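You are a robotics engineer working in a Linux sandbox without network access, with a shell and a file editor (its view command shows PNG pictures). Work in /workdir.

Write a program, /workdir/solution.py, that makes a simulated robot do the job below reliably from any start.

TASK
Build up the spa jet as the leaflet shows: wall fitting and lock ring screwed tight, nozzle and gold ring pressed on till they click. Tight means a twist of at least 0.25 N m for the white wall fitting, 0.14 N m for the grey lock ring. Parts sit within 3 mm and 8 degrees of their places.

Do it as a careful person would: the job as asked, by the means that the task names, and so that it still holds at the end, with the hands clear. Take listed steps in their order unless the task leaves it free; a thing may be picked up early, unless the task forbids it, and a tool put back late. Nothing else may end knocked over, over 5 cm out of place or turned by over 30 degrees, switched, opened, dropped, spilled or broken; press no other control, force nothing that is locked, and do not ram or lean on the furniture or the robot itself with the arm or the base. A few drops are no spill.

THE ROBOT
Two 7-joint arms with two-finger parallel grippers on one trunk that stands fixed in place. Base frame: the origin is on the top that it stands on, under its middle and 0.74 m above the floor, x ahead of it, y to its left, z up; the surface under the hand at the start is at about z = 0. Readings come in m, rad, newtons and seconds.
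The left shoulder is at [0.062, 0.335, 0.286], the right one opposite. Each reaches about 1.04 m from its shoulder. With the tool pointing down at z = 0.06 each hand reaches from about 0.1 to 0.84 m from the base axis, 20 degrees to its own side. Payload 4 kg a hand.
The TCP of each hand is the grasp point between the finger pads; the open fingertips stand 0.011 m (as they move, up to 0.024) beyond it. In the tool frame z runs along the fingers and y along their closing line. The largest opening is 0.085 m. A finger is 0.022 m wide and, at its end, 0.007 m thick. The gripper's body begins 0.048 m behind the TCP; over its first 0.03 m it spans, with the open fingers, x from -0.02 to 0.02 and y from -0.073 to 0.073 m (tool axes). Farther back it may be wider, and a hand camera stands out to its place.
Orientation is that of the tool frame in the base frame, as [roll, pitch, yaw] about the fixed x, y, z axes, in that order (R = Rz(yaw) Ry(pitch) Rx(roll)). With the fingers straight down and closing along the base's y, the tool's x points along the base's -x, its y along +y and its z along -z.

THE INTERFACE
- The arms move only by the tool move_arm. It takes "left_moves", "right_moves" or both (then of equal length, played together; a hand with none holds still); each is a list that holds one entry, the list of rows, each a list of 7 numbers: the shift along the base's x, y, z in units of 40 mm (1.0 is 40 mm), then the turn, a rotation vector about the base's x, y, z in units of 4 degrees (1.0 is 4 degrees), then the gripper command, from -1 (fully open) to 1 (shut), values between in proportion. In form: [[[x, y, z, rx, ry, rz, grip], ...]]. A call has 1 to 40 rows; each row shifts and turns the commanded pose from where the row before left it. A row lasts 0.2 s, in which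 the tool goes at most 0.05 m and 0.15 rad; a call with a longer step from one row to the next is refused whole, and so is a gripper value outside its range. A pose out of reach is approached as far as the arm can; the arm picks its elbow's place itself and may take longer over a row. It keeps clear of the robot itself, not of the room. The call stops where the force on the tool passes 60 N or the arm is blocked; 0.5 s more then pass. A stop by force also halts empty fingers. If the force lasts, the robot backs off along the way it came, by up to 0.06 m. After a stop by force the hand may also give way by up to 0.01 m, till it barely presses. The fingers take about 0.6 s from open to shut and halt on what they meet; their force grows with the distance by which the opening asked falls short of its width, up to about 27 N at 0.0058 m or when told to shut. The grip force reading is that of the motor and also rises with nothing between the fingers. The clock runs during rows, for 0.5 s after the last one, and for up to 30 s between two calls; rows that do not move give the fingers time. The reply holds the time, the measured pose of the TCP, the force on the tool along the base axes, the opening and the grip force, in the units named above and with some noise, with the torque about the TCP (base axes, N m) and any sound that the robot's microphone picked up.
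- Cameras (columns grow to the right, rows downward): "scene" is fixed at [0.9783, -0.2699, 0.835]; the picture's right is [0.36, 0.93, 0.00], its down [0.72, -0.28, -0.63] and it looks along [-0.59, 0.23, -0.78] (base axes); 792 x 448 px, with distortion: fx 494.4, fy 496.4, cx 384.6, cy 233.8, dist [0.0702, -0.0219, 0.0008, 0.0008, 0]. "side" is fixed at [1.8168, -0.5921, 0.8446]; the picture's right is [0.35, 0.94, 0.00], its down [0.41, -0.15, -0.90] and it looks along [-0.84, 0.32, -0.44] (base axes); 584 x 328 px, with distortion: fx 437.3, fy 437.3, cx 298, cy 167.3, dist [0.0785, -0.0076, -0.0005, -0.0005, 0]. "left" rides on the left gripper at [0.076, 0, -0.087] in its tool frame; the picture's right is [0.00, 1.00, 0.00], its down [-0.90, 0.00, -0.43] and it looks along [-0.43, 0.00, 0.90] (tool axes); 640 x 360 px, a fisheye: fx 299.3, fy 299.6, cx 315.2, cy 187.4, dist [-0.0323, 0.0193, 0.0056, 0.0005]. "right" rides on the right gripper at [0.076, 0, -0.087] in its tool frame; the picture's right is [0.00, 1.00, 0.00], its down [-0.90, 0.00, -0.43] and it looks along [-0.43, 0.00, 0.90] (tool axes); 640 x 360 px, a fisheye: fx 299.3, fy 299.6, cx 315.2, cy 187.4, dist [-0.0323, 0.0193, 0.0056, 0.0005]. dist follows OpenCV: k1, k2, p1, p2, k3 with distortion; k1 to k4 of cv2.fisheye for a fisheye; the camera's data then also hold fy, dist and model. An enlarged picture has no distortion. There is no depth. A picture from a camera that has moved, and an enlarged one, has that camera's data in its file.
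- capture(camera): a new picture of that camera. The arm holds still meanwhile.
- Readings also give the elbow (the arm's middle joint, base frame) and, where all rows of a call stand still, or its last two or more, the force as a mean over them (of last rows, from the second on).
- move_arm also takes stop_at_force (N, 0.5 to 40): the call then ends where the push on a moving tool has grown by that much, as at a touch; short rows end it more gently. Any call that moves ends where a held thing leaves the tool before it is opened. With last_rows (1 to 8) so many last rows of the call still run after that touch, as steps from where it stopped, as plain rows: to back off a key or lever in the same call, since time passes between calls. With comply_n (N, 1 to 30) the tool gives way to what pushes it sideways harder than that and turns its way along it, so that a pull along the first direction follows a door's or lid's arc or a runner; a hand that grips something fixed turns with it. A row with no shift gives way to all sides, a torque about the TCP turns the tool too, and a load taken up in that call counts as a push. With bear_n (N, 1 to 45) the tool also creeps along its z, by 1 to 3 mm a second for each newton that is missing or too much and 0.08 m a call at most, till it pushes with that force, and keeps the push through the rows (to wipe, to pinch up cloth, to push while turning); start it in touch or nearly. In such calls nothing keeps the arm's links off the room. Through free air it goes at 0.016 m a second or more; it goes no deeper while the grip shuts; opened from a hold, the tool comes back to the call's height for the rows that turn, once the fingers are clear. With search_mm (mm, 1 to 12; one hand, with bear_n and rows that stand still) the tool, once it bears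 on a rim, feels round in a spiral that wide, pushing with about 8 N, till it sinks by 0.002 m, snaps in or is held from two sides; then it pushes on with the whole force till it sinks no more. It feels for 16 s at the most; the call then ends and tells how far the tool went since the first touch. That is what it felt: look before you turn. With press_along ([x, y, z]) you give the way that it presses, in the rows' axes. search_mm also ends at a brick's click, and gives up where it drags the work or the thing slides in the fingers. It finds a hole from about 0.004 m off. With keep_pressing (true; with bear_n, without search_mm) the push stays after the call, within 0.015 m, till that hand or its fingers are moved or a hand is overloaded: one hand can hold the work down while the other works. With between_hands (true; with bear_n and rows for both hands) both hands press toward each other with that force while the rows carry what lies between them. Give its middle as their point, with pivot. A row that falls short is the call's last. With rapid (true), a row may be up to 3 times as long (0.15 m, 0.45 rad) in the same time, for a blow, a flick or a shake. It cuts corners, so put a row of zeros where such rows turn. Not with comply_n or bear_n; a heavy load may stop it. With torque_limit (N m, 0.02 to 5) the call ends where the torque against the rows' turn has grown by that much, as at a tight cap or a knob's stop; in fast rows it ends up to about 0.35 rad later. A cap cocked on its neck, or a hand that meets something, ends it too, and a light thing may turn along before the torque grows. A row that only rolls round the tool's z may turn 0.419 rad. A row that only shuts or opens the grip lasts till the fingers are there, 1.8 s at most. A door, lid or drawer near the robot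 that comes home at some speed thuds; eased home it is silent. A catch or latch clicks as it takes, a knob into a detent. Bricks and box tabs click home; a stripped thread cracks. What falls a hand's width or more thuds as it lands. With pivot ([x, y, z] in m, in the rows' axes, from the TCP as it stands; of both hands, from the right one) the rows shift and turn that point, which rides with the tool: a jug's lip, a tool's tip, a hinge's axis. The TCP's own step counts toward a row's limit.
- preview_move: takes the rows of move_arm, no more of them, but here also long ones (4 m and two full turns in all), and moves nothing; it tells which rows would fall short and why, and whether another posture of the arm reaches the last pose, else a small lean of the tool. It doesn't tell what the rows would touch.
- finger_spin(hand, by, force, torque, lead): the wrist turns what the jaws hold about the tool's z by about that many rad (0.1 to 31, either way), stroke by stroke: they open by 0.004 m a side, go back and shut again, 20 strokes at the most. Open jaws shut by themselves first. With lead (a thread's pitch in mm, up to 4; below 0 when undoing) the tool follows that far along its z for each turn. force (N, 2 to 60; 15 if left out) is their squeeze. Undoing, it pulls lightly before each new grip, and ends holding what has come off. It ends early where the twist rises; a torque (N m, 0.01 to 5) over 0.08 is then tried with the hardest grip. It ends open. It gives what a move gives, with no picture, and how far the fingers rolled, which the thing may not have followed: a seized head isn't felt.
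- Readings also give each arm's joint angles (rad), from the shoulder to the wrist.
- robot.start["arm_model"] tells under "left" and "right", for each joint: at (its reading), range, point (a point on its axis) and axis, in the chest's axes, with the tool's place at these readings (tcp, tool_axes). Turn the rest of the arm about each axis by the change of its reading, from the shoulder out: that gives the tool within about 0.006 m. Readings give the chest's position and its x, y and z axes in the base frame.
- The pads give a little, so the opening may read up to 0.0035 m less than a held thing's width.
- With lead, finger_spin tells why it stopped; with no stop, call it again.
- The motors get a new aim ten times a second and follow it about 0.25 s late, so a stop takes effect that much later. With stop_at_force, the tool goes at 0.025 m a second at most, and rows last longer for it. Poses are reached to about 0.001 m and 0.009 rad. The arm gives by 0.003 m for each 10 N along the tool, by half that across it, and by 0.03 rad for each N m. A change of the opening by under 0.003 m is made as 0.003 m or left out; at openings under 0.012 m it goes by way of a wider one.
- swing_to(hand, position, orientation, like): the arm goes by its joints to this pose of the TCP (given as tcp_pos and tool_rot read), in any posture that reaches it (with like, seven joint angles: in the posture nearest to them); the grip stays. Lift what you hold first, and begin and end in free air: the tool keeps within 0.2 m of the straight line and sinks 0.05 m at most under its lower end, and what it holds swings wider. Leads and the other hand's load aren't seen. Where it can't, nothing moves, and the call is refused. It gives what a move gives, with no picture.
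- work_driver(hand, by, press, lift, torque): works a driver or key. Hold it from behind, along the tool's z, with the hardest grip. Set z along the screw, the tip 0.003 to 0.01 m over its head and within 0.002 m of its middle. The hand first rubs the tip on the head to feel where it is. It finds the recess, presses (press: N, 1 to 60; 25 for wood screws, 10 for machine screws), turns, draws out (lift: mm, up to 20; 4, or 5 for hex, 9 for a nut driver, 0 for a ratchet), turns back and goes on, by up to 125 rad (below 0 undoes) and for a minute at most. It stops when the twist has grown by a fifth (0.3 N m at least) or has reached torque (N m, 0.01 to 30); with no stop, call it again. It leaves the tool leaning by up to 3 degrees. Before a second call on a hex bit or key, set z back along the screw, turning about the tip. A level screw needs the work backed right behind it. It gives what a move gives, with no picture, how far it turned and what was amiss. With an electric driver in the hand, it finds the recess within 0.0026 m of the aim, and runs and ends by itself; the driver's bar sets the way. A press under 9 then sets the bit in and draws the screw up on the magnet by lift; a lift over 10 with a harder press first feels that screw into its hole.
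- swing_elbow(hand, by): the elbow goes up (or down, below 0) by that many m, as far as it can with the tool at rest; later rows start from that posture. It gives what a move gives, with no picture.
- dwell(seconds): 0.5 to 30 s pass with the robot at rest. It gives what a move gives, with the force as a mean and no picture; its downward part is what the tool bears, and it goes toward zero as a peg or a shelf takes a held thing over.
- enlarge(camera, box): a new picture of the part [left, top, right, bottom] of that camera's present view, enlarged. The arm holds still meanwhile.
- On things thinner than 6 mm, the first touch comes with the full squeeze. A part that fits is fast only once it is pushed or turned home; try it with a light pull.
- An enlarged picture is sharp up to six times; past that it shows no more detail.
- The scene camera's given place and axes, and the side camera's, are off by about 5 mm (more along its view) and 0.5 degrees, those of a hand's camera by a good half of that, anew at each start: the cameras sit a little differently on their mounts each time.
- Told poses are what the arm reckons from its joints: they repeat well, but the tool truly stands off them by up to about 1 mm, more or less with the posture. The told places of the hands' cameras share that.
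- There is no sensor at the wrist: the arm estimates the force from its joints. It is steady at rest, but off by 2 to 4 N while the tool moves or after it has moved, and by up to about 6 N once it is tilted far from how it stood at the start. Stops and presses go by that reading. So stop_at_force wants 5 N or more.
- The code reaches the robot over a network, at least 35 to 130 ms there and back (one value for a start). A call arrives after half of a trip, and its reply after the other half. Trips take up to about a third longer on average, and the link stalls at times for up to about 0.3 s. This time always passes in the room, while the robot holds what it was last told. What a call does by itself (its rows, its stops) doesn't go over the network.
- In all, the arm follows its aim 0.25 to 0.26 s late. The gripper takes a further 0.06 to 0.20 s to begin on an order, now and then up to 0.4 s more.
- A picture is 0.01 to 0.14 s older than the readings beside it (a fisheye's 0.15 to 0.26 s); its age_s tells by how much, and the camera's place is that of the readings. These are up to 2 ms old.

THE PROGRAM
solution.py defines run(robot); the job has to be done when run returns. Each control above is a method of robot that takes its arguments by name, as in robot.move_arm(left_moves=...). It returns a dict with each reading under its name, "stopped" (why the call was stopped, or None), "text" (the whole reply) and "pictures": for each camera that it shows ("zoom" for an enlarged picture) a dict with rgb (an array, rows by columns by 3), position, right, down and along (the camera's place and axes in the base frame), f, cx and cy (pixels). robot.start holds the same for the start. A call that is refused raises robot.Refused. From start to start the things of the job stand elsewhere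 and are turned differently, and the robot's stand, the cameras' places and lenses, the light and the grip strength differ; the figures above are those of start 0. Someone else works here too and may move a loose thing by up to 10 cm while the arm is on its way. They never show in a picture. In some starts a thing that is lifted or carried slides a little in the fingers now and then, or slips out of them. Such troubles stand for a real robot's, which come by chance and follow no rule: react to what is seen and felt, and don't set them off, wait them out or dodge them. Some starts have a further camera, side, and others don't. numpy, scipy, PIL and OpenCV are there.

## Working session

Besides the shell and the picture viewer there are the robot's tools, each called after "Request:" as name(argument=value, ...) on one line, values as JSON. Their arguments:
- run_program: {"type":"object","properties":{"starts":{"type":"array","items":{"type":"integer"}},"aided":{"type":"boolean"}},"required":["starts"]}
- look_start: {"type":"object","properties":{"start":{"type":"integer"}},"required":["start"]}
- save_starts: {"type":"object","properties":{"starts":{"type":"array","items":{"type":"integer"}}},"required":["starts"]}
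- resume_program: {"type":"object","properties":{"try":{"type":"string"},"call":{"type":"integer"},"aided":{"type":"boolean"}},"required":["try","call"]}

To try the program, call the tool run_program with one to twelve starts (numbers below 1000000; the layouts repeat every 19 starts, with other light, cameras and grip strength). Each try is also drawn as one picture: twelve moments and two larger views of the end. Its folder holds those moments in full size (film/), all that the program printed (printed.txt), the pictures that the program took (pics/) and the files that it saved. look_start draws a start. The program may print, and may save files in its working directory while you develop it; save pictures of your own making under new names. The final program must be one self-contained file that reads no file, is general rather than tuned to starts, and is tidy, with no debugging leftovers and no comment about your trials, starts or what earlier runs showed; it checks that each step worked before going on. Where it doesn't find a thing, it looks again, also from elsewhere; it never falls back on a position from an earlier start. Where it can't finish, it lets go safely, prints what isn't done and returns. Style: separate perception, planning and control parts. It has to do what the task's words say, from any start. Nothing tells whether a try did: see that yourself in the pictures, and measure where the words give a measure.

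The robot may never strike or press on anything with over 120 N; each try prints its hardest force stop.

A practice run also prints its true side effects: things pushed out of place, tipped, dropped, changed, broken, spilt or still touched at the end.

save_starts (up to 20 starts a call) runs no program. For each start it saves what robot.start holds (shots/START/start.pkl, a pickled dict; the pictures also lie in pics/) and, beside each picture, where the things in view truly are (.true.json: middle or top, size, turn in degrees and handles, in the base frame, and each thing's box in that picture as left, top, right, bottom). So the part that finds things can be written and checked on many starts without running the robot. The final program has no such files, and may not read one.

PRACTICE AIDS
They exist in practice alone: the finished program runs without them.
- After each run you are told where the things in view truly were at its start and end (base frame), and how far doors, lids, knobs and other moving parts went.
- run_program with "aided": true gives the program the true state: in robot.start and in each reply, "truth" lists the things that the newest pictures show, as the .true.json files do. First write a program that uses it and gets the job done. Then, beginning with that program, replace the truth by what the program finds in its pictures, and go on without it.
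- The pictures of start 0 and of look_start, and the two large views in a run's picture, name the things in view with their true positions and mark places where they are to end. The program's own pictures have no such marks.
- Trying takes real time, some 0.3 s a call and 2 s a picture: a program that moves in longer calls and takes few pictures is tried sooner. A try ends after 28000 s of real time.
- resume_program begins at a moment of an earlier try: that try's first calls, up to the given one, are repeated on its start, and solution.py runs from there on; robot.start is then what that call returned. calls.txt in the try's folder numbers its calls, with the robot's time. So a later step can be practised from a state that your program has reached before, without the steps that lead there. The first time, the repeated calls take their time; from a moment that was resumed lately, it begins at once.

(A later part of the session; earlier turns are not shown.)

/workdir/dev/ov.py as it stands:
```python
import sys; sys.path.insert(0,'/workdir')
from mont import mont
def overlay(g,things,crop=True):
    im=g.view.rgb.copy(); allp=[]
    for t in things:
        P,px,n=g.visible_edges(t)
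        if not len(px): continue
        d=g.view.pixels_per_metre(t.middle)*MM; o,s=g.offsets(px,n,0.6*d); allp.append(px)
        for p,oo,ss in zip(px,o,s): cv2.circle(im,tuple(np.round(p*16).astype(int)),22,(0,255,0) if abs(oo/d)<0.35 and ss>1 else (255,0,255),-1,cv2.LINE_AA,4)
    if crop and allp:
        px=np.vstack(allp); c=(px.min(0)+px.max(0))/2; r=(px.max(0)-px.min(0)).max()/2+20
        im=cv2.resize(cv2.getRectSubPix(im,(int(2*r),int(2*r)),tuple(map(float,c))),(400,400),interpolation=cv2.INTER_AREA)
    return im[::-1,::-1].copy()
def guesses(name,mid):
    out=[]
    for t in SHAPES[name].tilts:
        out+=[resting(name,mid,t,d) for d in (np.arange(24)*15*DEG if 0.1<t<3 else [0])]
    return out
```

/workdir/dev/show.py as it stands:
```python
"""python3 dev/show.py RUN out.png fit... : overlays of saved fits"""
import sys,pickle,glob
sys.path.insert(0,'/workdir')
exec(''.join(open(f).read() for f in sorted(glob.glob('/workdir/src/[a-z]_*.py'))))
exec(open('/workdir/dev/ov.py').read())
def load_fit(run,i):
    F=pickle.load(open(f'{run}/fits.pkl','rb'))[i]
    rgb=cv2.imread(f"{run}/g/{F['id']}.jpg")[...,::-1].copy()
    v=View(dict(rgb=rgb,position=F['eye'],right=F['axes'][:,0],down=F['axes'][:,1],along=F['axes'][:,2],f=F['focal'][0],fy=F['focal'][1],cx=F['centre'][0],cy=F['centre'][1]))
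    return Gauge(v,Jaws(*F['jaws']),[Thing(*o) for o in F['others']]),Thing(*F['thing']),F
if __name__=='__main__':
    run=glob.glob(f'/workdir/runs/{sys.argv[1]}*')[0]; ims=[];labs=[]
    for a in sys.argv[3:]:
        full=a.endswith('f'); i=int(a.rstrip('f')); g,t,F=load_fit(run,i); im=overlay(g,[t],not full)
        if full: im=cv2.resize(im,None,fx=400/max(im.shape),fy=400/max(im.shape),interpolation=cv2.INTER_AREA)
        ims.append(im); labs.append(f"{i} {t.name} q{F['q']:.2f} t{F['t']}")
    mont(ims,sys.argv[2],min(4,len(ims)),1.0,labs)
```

```bash
cd /workdir; sed -n 1,30p runs/062_start425/log.txt | cut -c1-170; for d in runs/054_* runs/062_*; do echo -n "$(grep 'eyeball foot' $d/log.txt | tail -1 | sed 's/.*\] tilt\([0-9.]*\) .*ttilt\([0-9]*\).*q\([0-9.]*\).*/\1:\2:\3/') "; done; echo; grep -h -B3 "has been moved" runs/054_*/log.txt runs/062_*/log.txt | grep -B1 "been moved" | grep measure | cut -c1-130
```

```text
   5.3 #2 unwind left [-1.3  0.1 -2.   1.1  1.1  1.4  2.2]
  12.7 #6   unwind left True [ 0.1 -0.1 -0.5  1.1  0.9  1.3  2.3]
  32.7 #19   overview 4
  32.7 #19   survey body[ 0.337 -0.049  4.73 ] seat[418.6 -185.3] nozzle[410.9 212.6] gold[189.3 -223.0] gasket[187.5 253.0] fitting[589.3 258.6] lock[454.5 20.0] eyeball
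  55.2 #32   calibrate left [-4.3 -0.3 4.9 -0.8 2.3 2.2] [334.2 -49.8 0.0]
  82.2 #47   calibrate right [-1.1 -5.7 3.6 -1.9 1.4 0.9] [334.5 -50.1 0.0]
  82.2 #47 add =========== nozzle
  87.5 #49   hover right [410.9 212.6] 0.075 yaw90 lean0
  87.5 #51    measure g9/8 nozzle foot[412.6 225.8 8.3] tilt91.1 err[0.1 0.2 -1.0] ttilt90 q0.81
  95.3 #56    measure g10/9 nozzle foot[412.7 225.4 8.5] tilt90.2 err[0.3 -0.2 -0.6] ttilt90 q0.85
  98.7 #59    measure g11/10 nozzle foot[412.7 223.9 7.5] tilt88.3 err[0.2 -1.8 -0.9] ttilt90 q0.48
  98.7 #59   !! confirm Trouble the nozzle has been moved
 109.8 #64 add =========== nozzle
 120.1 #68   hover right [409.1 209.2] 0.075 yaw120 lean-0
 120.1 #70    measure g12/11 nozzle foot[412.7 225.3 9.0] tilt92.5 err[0.1 -0.3 -0.8] ttilt90 q0.78
 120.1 #70    measure g12/12 nozzle foot[413.3 223.8 11.8] tilt91.7 err[0.7 -1.8 2.3] ttilt90 q0.80
 130.9 #75    measure g13/13 nozzle foot[412.8 224.9 8.7] tilt90.3 err[0.3 -0.7 -0.4] ttilt90 q0.82
 134.1 #78    measure g14/14 nozzle foot[413.6 230.2 7.8] tilt89.9 err[1.2 4.5 -1.2] ttilt90 q0.48
 134.1 #78   !! confirm Trouble the nozzle has been moved
 140.6 #81    drift right False room 501 [-0.6  -0.4  -0.65  1.94 -0.87  0.92 -2.22] [411.2 -89.9 450.5]
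 144.7 #83 add =========== nozzle
 154.9 #87   hover right [409.1 208.7] 0.075 yaw119 lean0
 154.9 #89    measure g15/15 nozzle foot[412.8 225.4 8.8] tilt92.4 err[0.1 -0.2 -0.9] ttilt90 q0.84
 169.2 #94   shove nozzle foot[412.8 225.4 8.8] tilt92.4 err[0.1 -0.2 -0.9] ttilt90
 173.0 #96   hover right [450.4 220.5] 0.075 yaw120 lean0
 173.0 #98    measure g16/16 nozzle foot[449.5 229.3 10.3] tilt97.4 err[0.1 0.4 0.1] ttilt98 q0.83
 183.3 #101    drift right False room 127 [ 0.03  1.26 -1.06  1.73  1.53  0.19 -0.26] [448.8 181.1 59.4]
 184.9 #103    measure g17/17 nozzle foot[449.6 229.2 10.9] tilt101.0 err[0.4 0.5 -0.3] ttilt98 q0.81
 190.1 #108    measure g18/18 nozzle foot[449.3 229.1 10.5] tilt101.2 err[0.1 0.4 -0.8] ttilt98 q0.92
 192.2 #111    measure g19/19 nozzle foot[449.9 229.3 10.1] tilt101.4 err[0.7 0.7 -1.2] ttilt98 q0.95
2.6:1:0.87 2.7:3:0.89 1.5:0:0.91 0.8:1:0.93 1.9:1:0.90 1.8:1:0.95 1.1:1:0.93 0.9:1:0.95 1.6:1:0.96 1.0:1:0.92 1.5:1:0.94 1.2:1:0.92 1.9:1:0.88 3.0:1:0.85 2.7:1:0.87 2.1:1:0.89 3.0:1:0.98 1.0:1:0.95 0.5:1:0.86 2.5:1:0.89 
 400.9 #208    measure g32/35 seat foot[309.9 -324.6 -0.2] tilt0.0 err[66.9 -39.6 -0.2] ttilt0 q0.34
 473.1 #264    measure g43/47 eyeball foot[363.1 -123.7 0.3] tilt0.0 err[92.1 26.3 0.3] ttilt0 q0.14
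 445.5 #257    measure g48/53 lock foot[868.7 -122.5 0.4] tilt0.0 err[56.7 6.5 -0.0] ttilt0 q0.14
 477.6 #251    measure g42/47 seat foot[564.1 -280.0 -0.1] tilt0.0 err[-49.9 8.0 -0.1] ttilt0 q0.26
  98.7 #59    measure g11/10 nozzle foot[412.7 223.9 7.5] tilt88.3 err[0.2 -1.8 -0.9] ttilt90 q0.48
 134.1 #78    measure g14/14 nozzle foot[413.6 230.2 7.8] tilt89.9 err[1.2 4.5 -1.2] ttilt90 q0.48
 521.3 #273    measure g43/47 seat foot[416.7 -183.2 -0.4] tilt0.0 err[53.7 75.8 -0.4] ttilt0 q0.15
```

```bash
cd /workdir; python3 dev/show.py 062_start425 v/a.png 9f 10f 13f 14f
```

```text
(no output)
```

View /workdir/v/a.png

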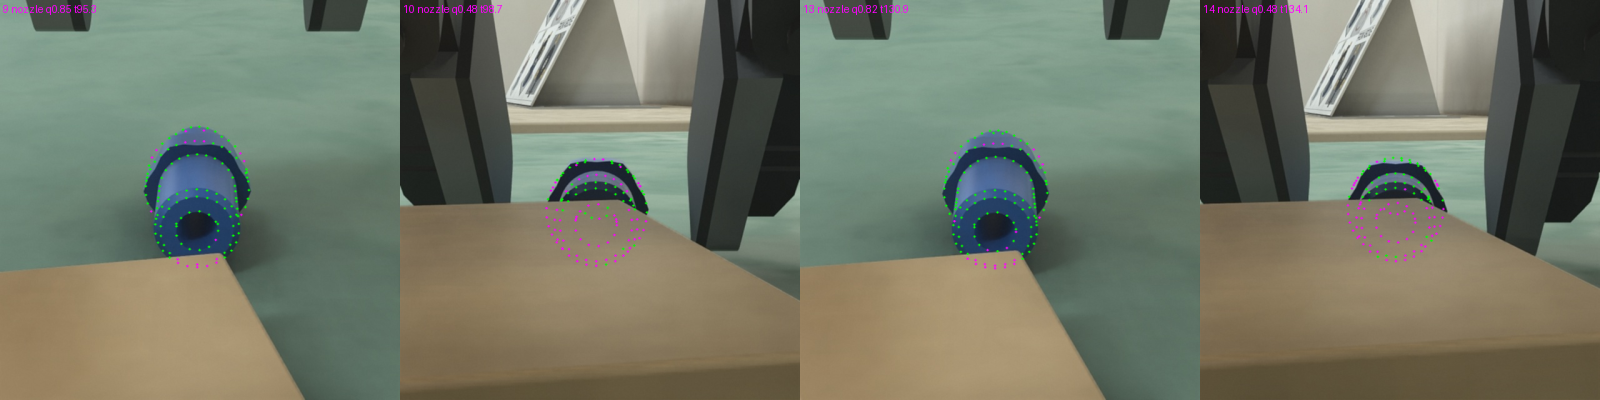

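```bash
cd /workdir && ls && cat build.sh && wc -l src/*.py && awk 'length>120' src/*.py | head
```

```text
__pycache__
build.sh
dev
mont.py
pics
runs
sh.py
shots
solution.py
src
start0
v
#!/bin/bash
cd /workdir; cat src/[a-z]_*.py "$@" > solution.py; python3 -m py_compile solution.py
    97 src/a_base.py
   276 src/b_models.py
   568 src/c_perception.py
   483 src/d_planning.py
   293 src/e_control.py
   635 src/f_job.py
  2352 total
```

```bash
cd /workdir && cat src/f_job.py
```

```text
# ======================================================================================
# The job
# ======================================================================================

GOOD_FIT, FAIR_FIT, POOR_FIT = 0.68, 0.6, 0.5


class Finder:
    """Finds the things on the table and measures where the loose parts lie."""

    def __init__(self, bench):
        self.bench, self.scene = bench, bench.scene
        self.surveys, self.leads, self.body_pictures = 0, {}, []

    def read_start_pictures(self):
        pictures = self.bench.robot.start["pictures"]
        views = [self.bench.view(pictures[arm.hand], arm) for arm in self.bench.arms]
        self.find_surroundings(views + [self.bench.view(pictures["scene"])])

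    def find_surroundings(self, views):
        scene = self.scene
        scene.table = find_table(views)
        if scene.table is None:
            raise Trouble("the table is not to be seen")
        leaflet = find_leaflet(views, scene.table)
        if leaflet is not None:
            scene.leaflet, scene.wall = leaflet, wall_behind(leaflet, scene.table)

    def overview(self):
        """Pictures of the whole table from both hands; each time from other places."""
        views, variant = [], self.surveys % 3
        self.surveys += 1
        for arm in sorted(self.bench.arms, key=lambda arm: arm.parked):
            side = 1 if arm.hand == "left" else -1
            for ahead, lean in ((0.24, -20), (0.48, 5)):
                offsets = lattice([0, 0.04, -0.04], [0, -0.06, -0.14], [0, 0.3, -0.3])
                goals = [[pose_at([ahead + x + 0.07 * variant, side * (0.14 + y - 0.1 * (variant == 1)), 0.48],
                                  side * (yaw + 0.4 * variant), lean * DEG, CAMERA_IN_TOOL)] for x, y, yaw in offsets]
                try:
                    self.bench.go([arm], goals, FULL_OPENING, penalties=np.abs(offsets) @ [6, 5, 1])
                    views.append(self.bench.capture(arm))
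                except OutOfReach:
                    pass
        return views + [self.bench.capture()] if variant or len(views) < 4 else views

    def survey(self):
        """Finds the fixtures and all the parts."""
        scene, views = self.scene, self.overview()
        self.find_surroundings(views)
        if scene.leaflet is not None:
            hide_leaflet(views, scene.leaflet)
        starts = in_the_open(scene, 0.008)
        scene.body, scene.block = find_body(views, starts), find_block(views, starts)
        if scene.body is None:
            raise Trouble("the jet body is not to be seen")
        self.note_parts(views, PARTS)

    def note_parts(self, views, names):
        for name in names:
            self.scene.things.pop(name, None)
        for name in sorted(names, key=("seat", "nozzle", "gold", "gasket", "fitting", "lock", "eyeball").index):
            self.leads[name] = sight(views, self.scene, name, on_table(self.scene.table, 0.004))
            if self.leads[name]:
                note_sighting(views, self.scene, name, self.leads[name].pop(0))

    def look_again(self, leave_out=None):
        """Notes anew where the loose parts are."""
        self.note_parts(self.overview(), [name for name in PARTS if name not in [*self.scene.stack, leave_out]])

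    def calibrate(self, arm):
        """Learns the hand camera's mount, and where this arm has the body's axis, from all round the flange."""
        side, sightings = (1 if arm.hand == "left" else -1), []
        for yaw, distance in ((20, 0.075), (110, 0.04), (200, 0.075), (280, 0.04)):
            flange = np.array([*self.scene.body[:2], FLANGE_HEIGHT])
            goals = [[pose_at(flange, side * (yaw + offset) * DEG, 0, [0, 0, distance])]
                     for offset in (0, -20, 20, -40, 40)]
            try:
                self.bench.go([arm], goals, FULL_OPENING, penalties=np.array([0, 0.5, 0.5, 1, 1]))
            except OutOfReach:
                continue
            picture = arm.enlarged(flange, 0.046)
            guesses = [Thing("body", flange + (offset * MM - FLANGE_HEIGHT) * UP) for offset in range(-12, 13, 2)]
            gauge = Gauge(View(picture), arm.jaws)
            body, quality = gauge.measure(gauge.search(guesses, 0.018, 8), lambda _: freedoms(shifts=(5, 5, 5)))
            if quality > 0.65:
                sightings.append((picture, body.at(FLANGE_HEIGHT)))
                self.body_pictures.append((arm, arm.pose, self.bench.picture(arm.hand)))
        if len(sightings) < 2:
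            raise Trouble(f"the {arm.hand} hand can't measure the jet body")
        arm.mount, axis = fit_mount(sightings)
        arm.body_axis, self.scene.body[:2] = np.append(axis, 0.0), axis

    def get_bearings(self):
        """Surveys the table and calibrates the hands. An arm that fails at this twice is left out of the work."""
        self.survey()
        for arm in 2 * sorted(self.bench.arms, key=lambda arm: arm.parked):
            if arm.body_axis is None:
                with contextlib.suppress(Trouble):
                    self.calibrate(arm)
        if not self.bench.calibrated:
            raise Trouble("the jet body is not where it seemed to be")

    def hover(self, place, distance, earlier_yaws):
        """Takes a hand over a place. It looks from a new side, and not across the body."""
        leans, yaws = lattice(LEANS, YAWS[::2]).T
        point = [*place[:2], max(place[2], 0.025)]
        goals = [[pose_at(point, yaw, lean, [0, 0, distance])] for lean, yaw in zip(leans, yaws)]
        cameras = np.array([goal[0][:3] + tool_axes(*goal[0][3:]) @ CAMERA_IN_TOOL for goal in goals])
        sight_lines = np.linspace([[*place[:2], 0.015]] * len(goals), cameras, 12)
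        blocked = self.scene.room_to_body(np.insert(sight_lines, 3, 0.015, axis=2)).min(0)
        penalties = 4 * np.abs(leans) + 100 * np.maximum(-blocked, 0) + sum(np.cos(yaws - yaw) for yaw in earlier_yaws)
        return self.bench.go(self.bench.calibrated, goals, FULL_OPENING, penalties=penalties)[0]

    def measure(self, arm, view, name, place):
        """Measures a part at a place under the hand, and checks its colour in the view. Gives the part or None."""
        point, radius = np.array([*place[:2], max(place[2], 0.015)]), SHAPES[name].radius
        gauge = arm.gauge(point, radius + 0.03)
        levels = self.scene.levels_near(place, radius + 0.02)
        fits = [gauge.measure(gauge.search(resting_guesses(name, place, level), 0.014), resting_freedoms)
                for level in levels]

        def credible(thing):
            return self.scene.allows(thing) and has_its_colour(view, thing)

        fits = [fit for fit in fits if self.scene.room_to_body(fit[0].balls).min() > 0.01 or credible(fit[0])]
        thing, quality = max(fits, key=lambda fit: fit[1], default=(None, 0.0))
        if quality < 0.8:
            other = gauge.measure(gauge.search(askew_guesses(name, point, gauge.view.eye), 0.018, 10), askew_freedoms)
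            if other[1] > max(quality + 0.12, 0.75) and credible(other[0]):
                thing, quality = other
        return thing if quality > GOOD_FIT else None

    def inspect(self, name, place):
        """Looks closely at a place, and follows the part if it shows nearby. Gives the part or None."""
        distance, yaws = 0.075, []
        for _ in range(5):
            arm = self.hover(place, distance, yaws)
            view = self.bench.capture(arm)
            follow_moved_parts(view, self.scene, name)
            seen = sight([view], self.scene, name, around(place, 0.13))
            seen = [spot for spot in seen if np.linalg.norm(spot[:2] - place[:2]) < 0.02] + seen
            shift = np.linalg.norm(seen[0][:2] - place[:2]) if seen else 0.0
            if seen:
                place = seen[0]
                note_sighting([view], self.scene, name, place)
            if distance > 0.1 and not seen:
                break
            if distance > 0.1 or shift > 0.025:
                distance = 0.075
                continue
            thing = self.measure(arm, view, name, place)
            if thing is not None or len(yaws) == 2:
                return thing
            distance, yaws = 0.075 if seen else 0.18, yaws + [arm.pose[3]]
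        return None

    def search_table(self, name):
        """Inspects the places where a part was last seen. Gives the part or None."""
        known = [self.scene.things[name].middle] if name in self.scene.things else []
        for place in known + self.leads.pop(name, []):
            with contextlib.suppress(OutOfReach):
                thing = self.inspect(name, place)
                if thing is not None:
                    return thing
        return None

    def search_round_body(self, name):
        """Looks for a part among the pipes, where colours tell little, by what has changed. Gives the part or None."""
        pairs = []
        for arm, pose, picture in self.body_pictures[::-1]:
            with contextlib.suppress(OutOfReach):
                self.bench.go([arm], [[pose]], FULL_OPENING)
                pairs.append((self.bench.view(picture, arm), self.bench.capture(arm)))
        for place in find_newcomers(pairs, self.scene, name) if pairs else []:
            yaws = []
            with contextlib.suppress(OutOfReach):
                while len(yaws) < 3:
                    arm = self.hover(place, 0.075, yaws)
                    thing = self.measure(arm, self.bench.capture(arm), name, place)
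                    if thing is not None:
                        return thing
                    yaws.append(arm.pose[3])
        return None

    def locate(self, name):
        """Measures where a loose part lies. If it isn't where it was, the table is searched again."""
        for search in range(4):
            if search:
                self.look_again()
            thing = self.search_table(name) or (self.search_round_body(name) if search % 2 else None)
            if thing is not None:
                self.scene.things[name] = thing
                return thing
        raise Lost(f"the {name} is not to be found")


class Handler:
    """Picks up the parts, first bringing them upright and within easy reach if need be."""

    def __init__(self, bench, finder):
        self.bench, self.finder, self.scene = bench, finder, bench.scene
        self.failed_at = []

    def fetch(self, name):
        """Gives an arm that holds the part upright, from straight above. One that resists twice is shoved first."""
        for _ in range(6):
            thing = self.finder.locate(name)
            if sum(np.linalg.norm(place - thing.middle) < 0.004 for place in self.failed_at) >= 2:
                self.failed_at.clear()
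                self.shove(thing)
                continue
            try:
                arm, grasp = self.pick(thing)
            except Trouble as trouble:
                self.failed_at.append(thing.middle)
                if isinstance(trouble, OutOfReach):
                    self.finder.look_again(leave_out=name)
                raise
            if grasp.next_tilt is None:
                return arm
            self.set_down(arm, grasp.next_tilt)
        raise Trouble(f"the {name} won't stand upright within reach")

    def shove(self, thing):
        """Slides a part into the open with the closed fingertips."""
        strokes, penalties = shoves(self.scene, thing)
        arm, (above, begin, end), _ = self.bench.go(self.bench.calibrated, strokes, 0.0, ignore=[thing.name],
                                                    penalties=penalties)
        if not arm.move(begin, speed=0.025, settle=0, stop_at_force=6):
            arm.move(end, speed=0.02, settle=0, stop_at_force=10)
        self.scene.things[thing.name] = thing.shifted(0.85 * (arm.position - begin[:3]) * [1, 1, 0])
        arm.move(shifted(arm.pose, (above[2] - arm.position[2]) * UP), speed=0.06)

    def reach_for(self, thing):
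        """Takes a hand over a part, for the most useful grasp in reach. Gives the arm and the grasp."""
        below = [name for name, (_, box) in self.scene.supports.items() if thing.bottom > box[2] - 0.003]
        for grasps in useful_grasps(thing), fetching_grasps(thing), spanning_grasps(thing):
            if grasps:
                with contextlib.suppress(OutOfReach):
                    arm, _, choice = self.bench.go(
                        self.bench.calibrated, [approach(grasp, thing) for grasp in grasps], grasps[0].opening,
                        ignore=[thing.name, *below], penalties=np.array([grasp.penalty for grasp in grasps]))
                    return arm, grasps[choice]
        raise OutOfReach(f"the fingers can't get at the {thing.name}")

    def gauge_on(self, arm, thing):
        return arm.gauge(thing.middle, thing.spread + 0.012, self.scene.on_body(thing.name, arm.body_axis)[1])

    def confirm(self, arm, thing):
        """Measures a part again just before it is gripped."""
        gauge = self.gauge_on(arm, thing)
        nearby = [guess for guess in gauge.search([thing], 0.005) if math.dist(guess.foot, thing.foot) < 0.005]
        seen, quality = gauge.measure([thing, *nearby], resting_freedoms)
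        if quality < FAIR_FIT:
            raise Trouble(f"the {thing.name} has been moved")
        return seen

    def pick(self, thing):
        """Lifts a part off the table. Gives the arm and the grasp."""
        arm, grasp = self.reach_for(thing)
        self.lift(arm, thing, grasp)
        del self.scene.things[thing.name]
        return arm, grasp

    def take_off(self, arm, thing):
        """Lifts a part off the body, from straight above, and sets it down on the table."""
        grasps = spanning_grasps(thing) if thing.name == "gasket" else fetching_grasps(thing)
        grasps = [grasp for grasp in grasps if grasp.pose[4] == 0]
        opening, clear = grasps[0].opening, max(self.scene.stack_top, thing.top) + 0.012
        goals = [[tips_at([*grasp.pose[:2], clear], grasp.pose[3], opening)] for grasp in grasps]
        grasp = grasps[self.bench.go([arm], goals, opening)[2]]
        lowest = self.scene.level_of_width(grasp.width) + fingertip_reach(grasp.width) + 0.0015
        self.lift(arm, thing, replace(grasp, pose=shifted(grasp.pose, max(lowest - grasp.pose[2], 0) * UP)))
        self.set_down(arm, thing.resting_tilt)

    def lift(self, arm, thing, grasp):
        """Takes a part that the hand is over, and rises with it."""
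        above, seen = arm.pose, self.confirm(arm, thing)
        try:
            self.come_down(arm, seen, shifted(grasp.pose, (seen.middle - thing.middle) * [1, 1, 0]), grasp.width)
            self.grip(arm, self.confirm(arm, seen), grasp.width)
        except Trouble:
            arm.release(grasp.opening)
            arm.move(above, speed=0.06)
            raise
        arm.move(shifted(arm.pose, 0.012 * UP), shifted(above, 0.004 * UP), speed=0.06)

    def come_down(self, arm, thing, pose, width):
        """Lowers the open jaws round a part, to a pose or till they touch. The thin gasket's floor is felt for."""
< truncated lines 292-349 >
...opens the jaws and draws back."""
        balls = hand_balls(arm.opening)
        gripper_room = room_above_table(balls[balls[:, 3] > 0.01], arm.pose[None])[0]
        arm.feel_down(min(arm.in_base(arm.held).bottom + 0.009, gripper_room + 0.003))
        thing = self.scene.things[arm.held.name] = arm.in_base(arm.held)
        arm.release(max(opening_for(thing.name), arm.opening + 0.01))
        clear = backed_off(arm.pose, 0.012)
        arm.move(clear, shifted(clear, (thing.top - thing.bottom + 0.005) * UP), speed=0.08)

    def free_hand(self, arm):
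        """Puts down what a hand still holds after a failed step, and notes where a part has slipped out."""
        if arm.held is not None:
            with contextlib.suppress(Trouble):
                arm.move(arm.pose, settle=3)
                self.set_down(arm, arm.in_base(arm.held).resting_tilt)
        if arm.held is not None:
            with contextlib.suppress(Trouble):
                self.let_go_below(arm)
        if arm.dropped is not None:
            thing, arm.dropped = arm.dropped, None
            if np.linalg.norm(thing.middle[:2] - self.scene.body[:2]) > 0.07:
                self.scene.things[thing.name] = resting(thing.name, thing.middle)


# For each part: the height of its foot below which it has gone in, and the part on the body
# that shows best past it while it is held over the body.
ENTRIES = {"nozzle": 0.0635, "gasket": 0.0895, "fitting": 0.0855, "seat": 0.104, "eyeball": 0.1045, "lock": 0.1072,
           "gold": 0.123}
MARKS = {"nozzle": "body", "gasket": "body", "fitting": "body", "seat": "fitting", "eyeball": "seat", "lock": "seat",
         "gold": "lock"}
# The parts that are screwed on: the twist that they get, and how far over their feet the fingertips then are.
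# The twists are well over those asked for, since the arm only estimates them.
THREADS = {"fitting": (0.5, 0.017), "lock": (0.4, 0.008)}
THREAD_PITCH, THREAD_LENGTH = 3.0, 0.009  # the pitch in mm
# The parts that snap in, and the opening at which the fingertips stand on their tops.
SNAP_FITS = {"nozzle": 0.0, "gold": 0.036}
CENTRING_HEIGHTS = {"nozzle": 0.088, "gasket": 0.082, "eyeball": 0.1355}
TRIES = 12


class Builder:
    """Puts the parts on the body one after the other, and checks each."""

    def __init__(self, robot):
        self.bench = Bench(robot)
        self.scene, self.finder = self.bench.scene, Finder(self.bench)
        self.handler = Handler(self.bench, self.finder)

    def register(self, arm, gauge, name, others=()):
        """Corrects where an arm has the body's axis by how a part on the body shows in a picture."""
        mark, stack = self.scene.on_body(name, arm.body_axis)
        gauge.others = stack + list(others)
        shifts = np.vstack([np.zeros(3), lattice([-1, 1], [-1, 1], [-1.5, 1.5])])
        seen, quality = gauge.choose([mark.shifted(shift * MM) for shift in shifts], freedoms(shifts=(0.7, 0.7, 0.7)),
                                     0.03 * shifts.any(axis=1))
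        if quality > FAIR_FIT:
            arm.body_axis = arm.body_axis + seen.foot - mark.foot

    def align(self, arm):
        """Measures the held part and the body in one picture, so that the arm's own errors cancel."""
        gauge = arm.gauge((arm.in_base(arm.held).middle + arm.body_axis + 0.09 * UP) / 2, 0.05)
        thing = self.handler.measure_held(arm, gauge)
        if thing is None or abs(upright_lean(arm.held)) > 15 * DEG:
            raise Trouble(f"the {arm.held.name} has slid too far in the fingers")
        self.register(arm, gauge, MARKS[thing.name], [thing])

    def insert(self, arm):
        """Brings the held part onto the body till it has gone in and touches. Gives the part as it then stands."""
        name, top = arm.held.name, self.scene.stack_top
        home, entered = HOMES[name], ENTRIES[name]

        def foot_at(height, yaw):
            return pose_at(arm.body_axis + height * UP, yaw, upright_lean(arm.held), arm.held.foot)

        def foot_height():
            return arm.in_base(arm.held).foot[2] - arm.body_axis[2]

        self.bench.go([arm], [[foot_at(top + gap, yaw) for gap in (0.018, 0.011)] for yaw in YAWS])
        yaw = arm.pose[3]
        for _ in range(3):
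            self.align(arm)
            arm.move_exactly(foot_at(top + 0.004, yaw), 0.5 * MM)
            deep = top > entered + 0.01
            if deep and not arm.move(foot_at(entered + 0.006, yaw), speed=0.025, settle=0, stop_at_force=6):
                arm.move_exactly(foot_at(entered + 0.005, yaw))
            arm.feel_down(foot_height() - home + 0.002, 8 if name in SNAP_FITS else 6)
            if foot_height() < entered:
                return Thing(name, arm.body_axis + max(foot_height(), home) * UP)
            arm.move(foot_at(top + 0.018, yaw), speed=0.06, settle=2)
        raise Trouble(f"the {name} won't go in")

    def centre(self, arm, thing):
        """Closes the jaws on a part askew on the body: the way that it is off, then across. They stay closed."""
        name, clear = thing.name, max(self.scene.stack_top, thing.top) + 0.012
        off = thing.at(HOLDS[name][2]) - arm.body_axis
        thing = Thing(name, np.append(arm.body_axis[:2], thing.foot[2]))
        width = 2 * thing.shape.radius if name == "gasket" else HOLDS[name][0]
        tips = arm.body_axis + CENTRING_HEIGHTS[name] * UP if name in CENTRING_HEIGHTS else thing.at(HOLDS[name][2])
        opening, closing_line = min(FULL_OPENING, width + 0.024), math.atan2(off[1], off[0])
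        for _ in range(2):
            arm.release(opening)
            arm.rise_to(clear)
            self.bench.go([arm], [[tips_at(arm.body_axis + clear * UP, yaw, opening)] for yaw in YAWS],
                          penalties=6 * np.abs(np.cos(YAWS - closing_line)))
            pose = tips_at(tips, arm.pose[3], width)
            if not arm.move(pose, speed=0.025, stop_at_force=6):
                arm.move_exactly(pose)
                arm.ease_jaws(opening, width)
                if name != "gasket":
                    arm.set_opening(0.0)
            closing_line = arm.pose[3]
        return thing

    def let_go(self, arm, thing):
        """Opens the jaws round a part on the body and rises clear of it."""
        arm.release(max(arm.opening, HOLDS[thing.name][0]) + (0.004 if thing.name == "nozzle" else 0.012))
        arm.rise_to(max(self.scene.stack_top, thing.top) + 0.012)

    def has_clicked(self):
        return any(sound in arm.sounds for arm in self.bench.arms for sound in ("snap", "click"))

    def push(self, arm, forces):
        for force in forces:
            if not self.has_clicked():
                arm.push_down(force)

    def press(self, arm, thing):
        """Presses a part home till it clicks: with the fingertips on its top, but the slim nozzle first in the jaws."""
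        if thing.name == "nozzle":
            self.push(arm, (24, 32))
        if not self.has_clicked():
            self.let_go(arm, thing)
            opening = SNAP_FITS[thing.name]
            arm.set_opening(opening)
            arm.move_exactly(tips_at(thing.at(thing.shape.height + 0.003), arm.pose[3], opening), 0.5 * MM)
            self.push(arm, (32, 40))
            arm.rise_to(thing.top + 0.003)
        if not self.has_clicked():
            raise Trouble(f"the {thing.name} has not clicked")

    def restart_thread(self, arm, thing):
        """Tries a part in the jaws with a light pull. Gives the part as it then stands.

        If it comes, it is set on the start of its thread. If it is fast, it is turned back, as it may have bound.
        """
        if arm.grip < 1:
            raise Trouble(f"the jaws can't get round the {thing.name}")
        grasp, rise = arm.pose, max(ENTRIES[thing.name] - thing.foot[2], 0) + 0.003
        free = not arm.move(shifted(grasp, rise * UP), speed=0.008, settle=0, stop_at_force=6)
        if not free:
            arm.move(grasp, speed=0.02)
            free = "come off" in arm.spin(-8.0, force=30, lead=-THREAD_PITCH)[0]
        if free:
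            arm.feel_down(arm.position[2] - grasp[2] + thing.foot[2] - HOMES[thing.name], 6)
        return thing.shifted((arm.position[2] - grasp[2]) * UP)

    def screw(self, arm, thing):
        """Turns a part on its thread till it is tight and a fresh grip turns it no further.

        The hand lags behind the part, so it is set to the part's height before each turn.
        """
        name, width, (twist, tip_height) = thing.name, HOLDS[thing.name][0], THREADS[thing.name]
        home = at_home(name, arm.body_axis)
        to_go = min(thing.foot[2] - home.foot[2], THREAD_LENGTH)
        arm.release(width + 0.012)
        for _ in range(10):
            rise = max(to_go - THREAD_PITCH * MM / 2, 0.5 * MM)
            arm.move_exactly(tips_at(home.at(tip_height + rise), arm.pose[3], width), 0.5 * MM)
            stopped, rolled = arm.spin(6.8, force=15, torque=twist, lead=THREAD_PITCH)
            if "rose to the torque" in stopped and rolled < 0.1:
                return
            to_go -= THREAD_PITCH * MM * rolled / (2 * math.pi)
        raise Trouble(f"the {name} has not come tight")

    def go_over_body(self, name, arms):
        """Takes a hand to where it sees a part on the body from close by. Gives the arm and its picture."""
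        top = max(self.scene.stack_top, at_home(name).top)
        goals = [[pose_at([*self.scene.body[:2], top], yaw, 0, [0, 0, 0.055])] for yaw in YAWS]
        arm = self.bench.go(arms, goals, FULL_OPENING)[0]
        thing, others = self.scene.on_body(name, arm.body_axis)
        return arm, arm.gauge(thing.middle, 0.045, others)

    def look_on_body(self, name, arms):
        """Measures a part that is on the body. Gives the arm that looked, and the part or None."""
        arm, gauge = self.go_over_body(name, arms)
        thing = at_home(name, arm.body_axis)
        rises, lowest = np.arange(0, 13, 2), thing.middle[2] - 0.004
        guesses = [thing.shifted(rise * MM * UP) for rise in rises]
        seen, quality = gauge.choose(guesses, freedoms(shifts=(0.4, 0.4, 1.5), turns=(2, 2, 0)), 0.005 * rises)
        if quality < 0.8:
            tips = [angle * DEG * heading(direction) for angle in (8, 18) for direction in YAWS[::3]]
            guesses = [thing.shifted(rise * MM * UP) for rise in range(0, 17, 2)]
            guesses += [guess.turned(tip, guess.middle) for guess in guesses[::2] for tip in tips]
            guesses = gauge.search(guesses, 0.014, 8)
            other = gauge.measure(guesses, lambda _: freedoms(shifts=(2, 2, 2), turns=(5, 5, 0)))
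            seen, quality = other if other[1] > max(quality + 0.1, 0.78) else (seen, quality)
        if quality < 0.75 or seen.middle[2] < lowest:
            guesses = askew_guesses(name, thing.middle, gauge.view.eye, thing.bottom)
            other = gauge.measure(gauge.search(guesses, 0.018, 10), askew_freedoms)
            if other[1] > 0.8 and other[0].middle[2] > lowest and has_its_colour(self.bench.capture(arm), other[0]):
                seen, quality = other
        return arm, seen if quality > GOOD_FIT and seen.middle[2] > lowest else None

    def is_home(self, arm, thing):
        miss = thing.middle - at_home(thing.name, arm.body_axis).middle
        level = thing.tilt < min(6 * DEG, 0.0015 / thing.shape.radius)
        return level and math.hypot(*miss[:2]) < 0.0025 and miss[2] < 0.0028

    def add(self, name):
        """One try at a part. It goes on from the body if an earlier try has left the part there."""
        arm, left_there = (None, None) if name in self.scene.things else self.look_on_body(name, self.bench.calibrated)
        if left_there and (left_there.tilt > 20 * DEG or math.dist(left_there.middle[:2], arm.body_axis[:2]) > 0.01):
            self.handler.take_off(arm, left_there)
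            left_there = None
        arm = arm if left_there else self.handler.fetch(name)
        thing = self.centre(arm, left_there) if left_there else self.insert(arm)
        try:
            if name in SNAP_FITS:
                self.press(arm, thing)
            if name in THREADS:
                self.screw(arm, self.restart_thread(arm, thing) if left_there else thing)
        finally:
            self.let_go(arm, thing)
        if name not in SNAP_FITS:
            arm, thing = self.look_on_body(name, [arm])
            if thing is None or not self.is_home(arm, thing):
                raise Trouble(f"the {name} does not sit in its place")
        self.scene.stack.append(name)

    def persist(self, step, *arguments):
        """Tries a step till it works, each time with empty hands and with arms that have their range."""
        trouble = None
        for _ in range(TRIES):
            try:
                for arm in self.bench.arms:
                    if winding(arm.posture) > 0 or isinstance(trouble, OutOfReach):
                        with contextlib.suppress(OutOfReach):
                            self.bench.park(arm)
                return step(*arguments)
            except Lost:
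                raise
            except Trouble as setback:
                trouble = setback
                print(f"Setback: {trouble}")
                for arm in self.bench.arms:
                    self.handler.free_hand(arm)
        raise trouble

    def straighten_eyeball(self):
        """The eyeball swivels in its seat, so the later parts may have tipped it."""
        arm, gauge = self.go_over_body("gold", self.bench.calibrated)
        self.register(arm, gauge, "gold")
        eyeball, gauge.others = self.scene.on_body("eyeball", arm.body_axis)
        tips = np.vstack([np.zeros(3)] + [ring(angle * DEG, 0, 2 * angle) for angle in (3, 6, 9, 13, 18)])
        eyeball, quality = gauge.choose([eyeball.turned(tip, eyeball.at(BALL_HEIGHT * MM)) for tip in tips],
                                        freedoms(shifts=(0, 0, 0.5), turns=(2, 2, 0)))
        if quality > GOOD_FIT and eyeball.tilt > 5.5 * DEG:
            self.let_go(arm, self.centre(arm, eyeball))
            raise Trouble("the eyeball stood askew")

    def build(self):
        self.finder.read_start_pictures()
        self.persist(self.finder.get_bearings)
        for name in PARTS:
            for arm in self.bench.arms:
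                arm.sounds = ""
            self.persist(self.add, name)
        self.persist(self.straighten_eyeball)

    def finish(self):
        """Takes the hands clear and tells how far the job is done."""
        for arm in self.bench.arms:
            try:
                self.bench.park(arm)
            except Trouble as trouble:
                print(trouble)
        missing = [name for name in PARTS if name not in self.scene.stack]
        print("Not done: " + ", ".join(missing) if missing else "The spa jet is built up.")


def run(robot):
    builder = Builder(robot)
    try:
        builder.build()
    except Trouble as trouble:
        print(f"Giving up: {trouble}")
    builder.finish()
```

```bash
cd /workdir && ./build.sh dev/hook.py && sed -n 288,352p src/f_job.py && cat dev/verdict.py dev/spun.py
```

```text
        arm.move(shifted(arm.pose, 0.012 * UP), shifted(above, 0.004 * UP), speed=0.06)

    def come_down(self, arm, thing, pose, width):
        """Lowers the open jaws round a part, to a pose or till they touch. The thin gasket's floor is felt for."""
        touched = arm.move(shifted(pose, 0.003 * UP), speed=0.025, settle=0, stop_at_force=8)
        if touched and arm.tip_height > thing.top - 0.004:
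            raise Trouble(f"the fingers met something beside the {thing.name}")
        if not touched and thing.name == "gasket":
            arm.move_exactly(shifted(pose, 0.003 * UP), 0.6 * MM)
            touched = arm.feel_down(0.004)
        elif not touched:
            arm.move_exactly(pose, 0.5 * MM)
        if touched:
            arm.move(shifted(arm.pose, (fingertip_reach(width) - fingertip_reach(arm.opening) + 0.2 * MM) * UP))

    def grip(self, arm, thing, width):
        """Closes the jaws on a part and measures how it sits in them."""
        name = thing.name
        arm.set_opening(0.0)
        arm.send(arm.still_rows(1))
        if abs(arm.opening - width) > (0.006 if name == "nozzle" else 0.004):
            raise Trouble(f"the jaws did not close on the {name} as expected")
        thing = between_pads(thing, arm.jaws)
        gauge = self.gauge_on(arm, thing)
        guesses = [between_pads(guess, arm.jaws) for guess in [thing, *gauge.search([thing], 0.002)]]
        seen, quality = gauge.measure(guesses, lambda _: held_freedoms(name, arm.axes, 1.5, 0.3, 2))
        if quality < POOR_FIT:
            raise Trouble(f"the {name} does not sit well in the fingers")
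        arm.held, arm.held_quality = arm.in_tool(seen), quality

    def measure_held(self, arm, gauge):
        """Measures again how a part sits in the fingers, as it may have slid or tipped in them."""
        thing, axes = arm.in_base(arm.held), arm.axes
        seen, quality = gauge.choose([thing], held_freedoms(thing.name, axes, 0.7, 0.3, 2))
        pads = arm.position + 0.8 * fingertip_reach(arm.opening) * axes[:, 2]
        changes = lattice([0, -6, 6, -14, 14, -24, 24], [0, 2, 4, 6, 9, 12])
        guesses = [thing.turned(tip * DEG * axes[:, 1], pads).shifted(-drop * MM * UP) for tip, drop in changes]
        if quality < 0.9 * arm.held_quality:
            handicaps = np.abs(changes) @ [0.002, 0.01]
            seen, quality = gauge.choose(guesses, held_freedoms(thing.name, axes, 0.7, 1.2, 4), handicaps)
        if quality < 0.75 * arm.held_quality:
            guesses = [between_pads(guess, arm.jaws) for guess in gauge.search(guesses, 0.006, 6)]
            other = gauge.measure(guesses, lambda _: held_freedoms(thing.name, axes, 3, 2, 5))
            seen, quality = other if other[1] > quality + 0.05 else (seen, quality)
        if quality < POOR_FIT:
            return None
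        arm.held, arm.held_quality = arm.in_tool(seen), quality
        return seen

    def set_down(self, arm, tilt):
        """Sets the held part down on a free spot, with the given tilt."""
        choices, penalties = set_down_choices(self.bench.planner, arm.held, tilt)
        goals = [[shifted(set_down_pose(arm.held, *choice, tilt), height * UP) for height in (0.03, 0.005)]
                 for choice in choices]
        choice = choices[self.bench.go([arm], goals, penalties=penalties)[2]]
        thing = arm.in_base(arm.held)
        if self.measure_held(arm, arm.gauge(thing.middle, thing.spread + 0.015)):
            arm.move(shifted(set_down_pose(arm.held, *choice, tilt), 0.01 * UP), speed=0.06)
        self.let_go_below(arm)

    def let_go_below(self, arm):
        """Lowers the held part till it touches or the hand can go no lower, opens the jaws and draws back."""
        balls = hand_balls(arm.opening)
        gripper_room = room_above_table(balls[balls[:, 3] > 0.01], arm.pose[None])[0]
        arm.feel_down(min(arm.in_base(arm.held).bottom + 0.009, gripper_room + 0.003))
"""python3 dev/verdict.py RUNNO: per run: setbacks and drops"""
import sys,glob,re
for d in sorted(glob.glob(f'/workdir/runs/{sys.argv[1]}_*')):
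    out=[]
    for l in open(d+'/log.txt'):
        if '=======' in l: out.append('|'+l.split()[-1][:3])
        elif 'DROP' in l: out.append('D')
        elif 'FATAL' in l: out.append('FATAL#'+l.split()[1][1:])
        elif 'shove' in l and '!!' not in l: out.append('shove')
        elif '!!' in l and 'slipped' in l: out.append('slip' if out[-1]!='D' else '')
        elif '!!' in l: out.append('['+l.split()[1]+' '+' '.join(l.split()[5:]).replace('the ','')[:38]+']')
        elif 'take_off' in l: out.append('takeoff')
        elif 'overview' in l: out.append('ov')
        elif 'CRASH' in l: out.append('CRASH')
    print(d.split('/')[-1],' '.join(out[1:]))
import glob,re,sys
for d in sorted(glob.glob(f'runs/{sys.argv[1]}_*')):
    out=[]
    for l in open(d+'/log.txt'):
        m=re.search(r"finger_spin \{'by': (\S+?),? ?(?:'torque': ([\d.]+))?\} p \[\S+ \S+ (\S+)\].*'fingers rolled': (-?[\d.]+)",l)
        if '=====' in l and l.split()[-1] in('fitting','lock'): out.append('\n    '+l.split()[-1][:3])
        if m: out.append(f"{float(m[4]):.2f}@{m[3]}"+('!' if 'crack' in l else ''))
        if 'SPUN' in l: out.append('('+' '.join(f'{n[0]}{y:.0f}' for n,z,y in eval(l.split('SPUN')[1]) if n!='gasket')+')')
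    print(d[5:],' '.join(out))
```

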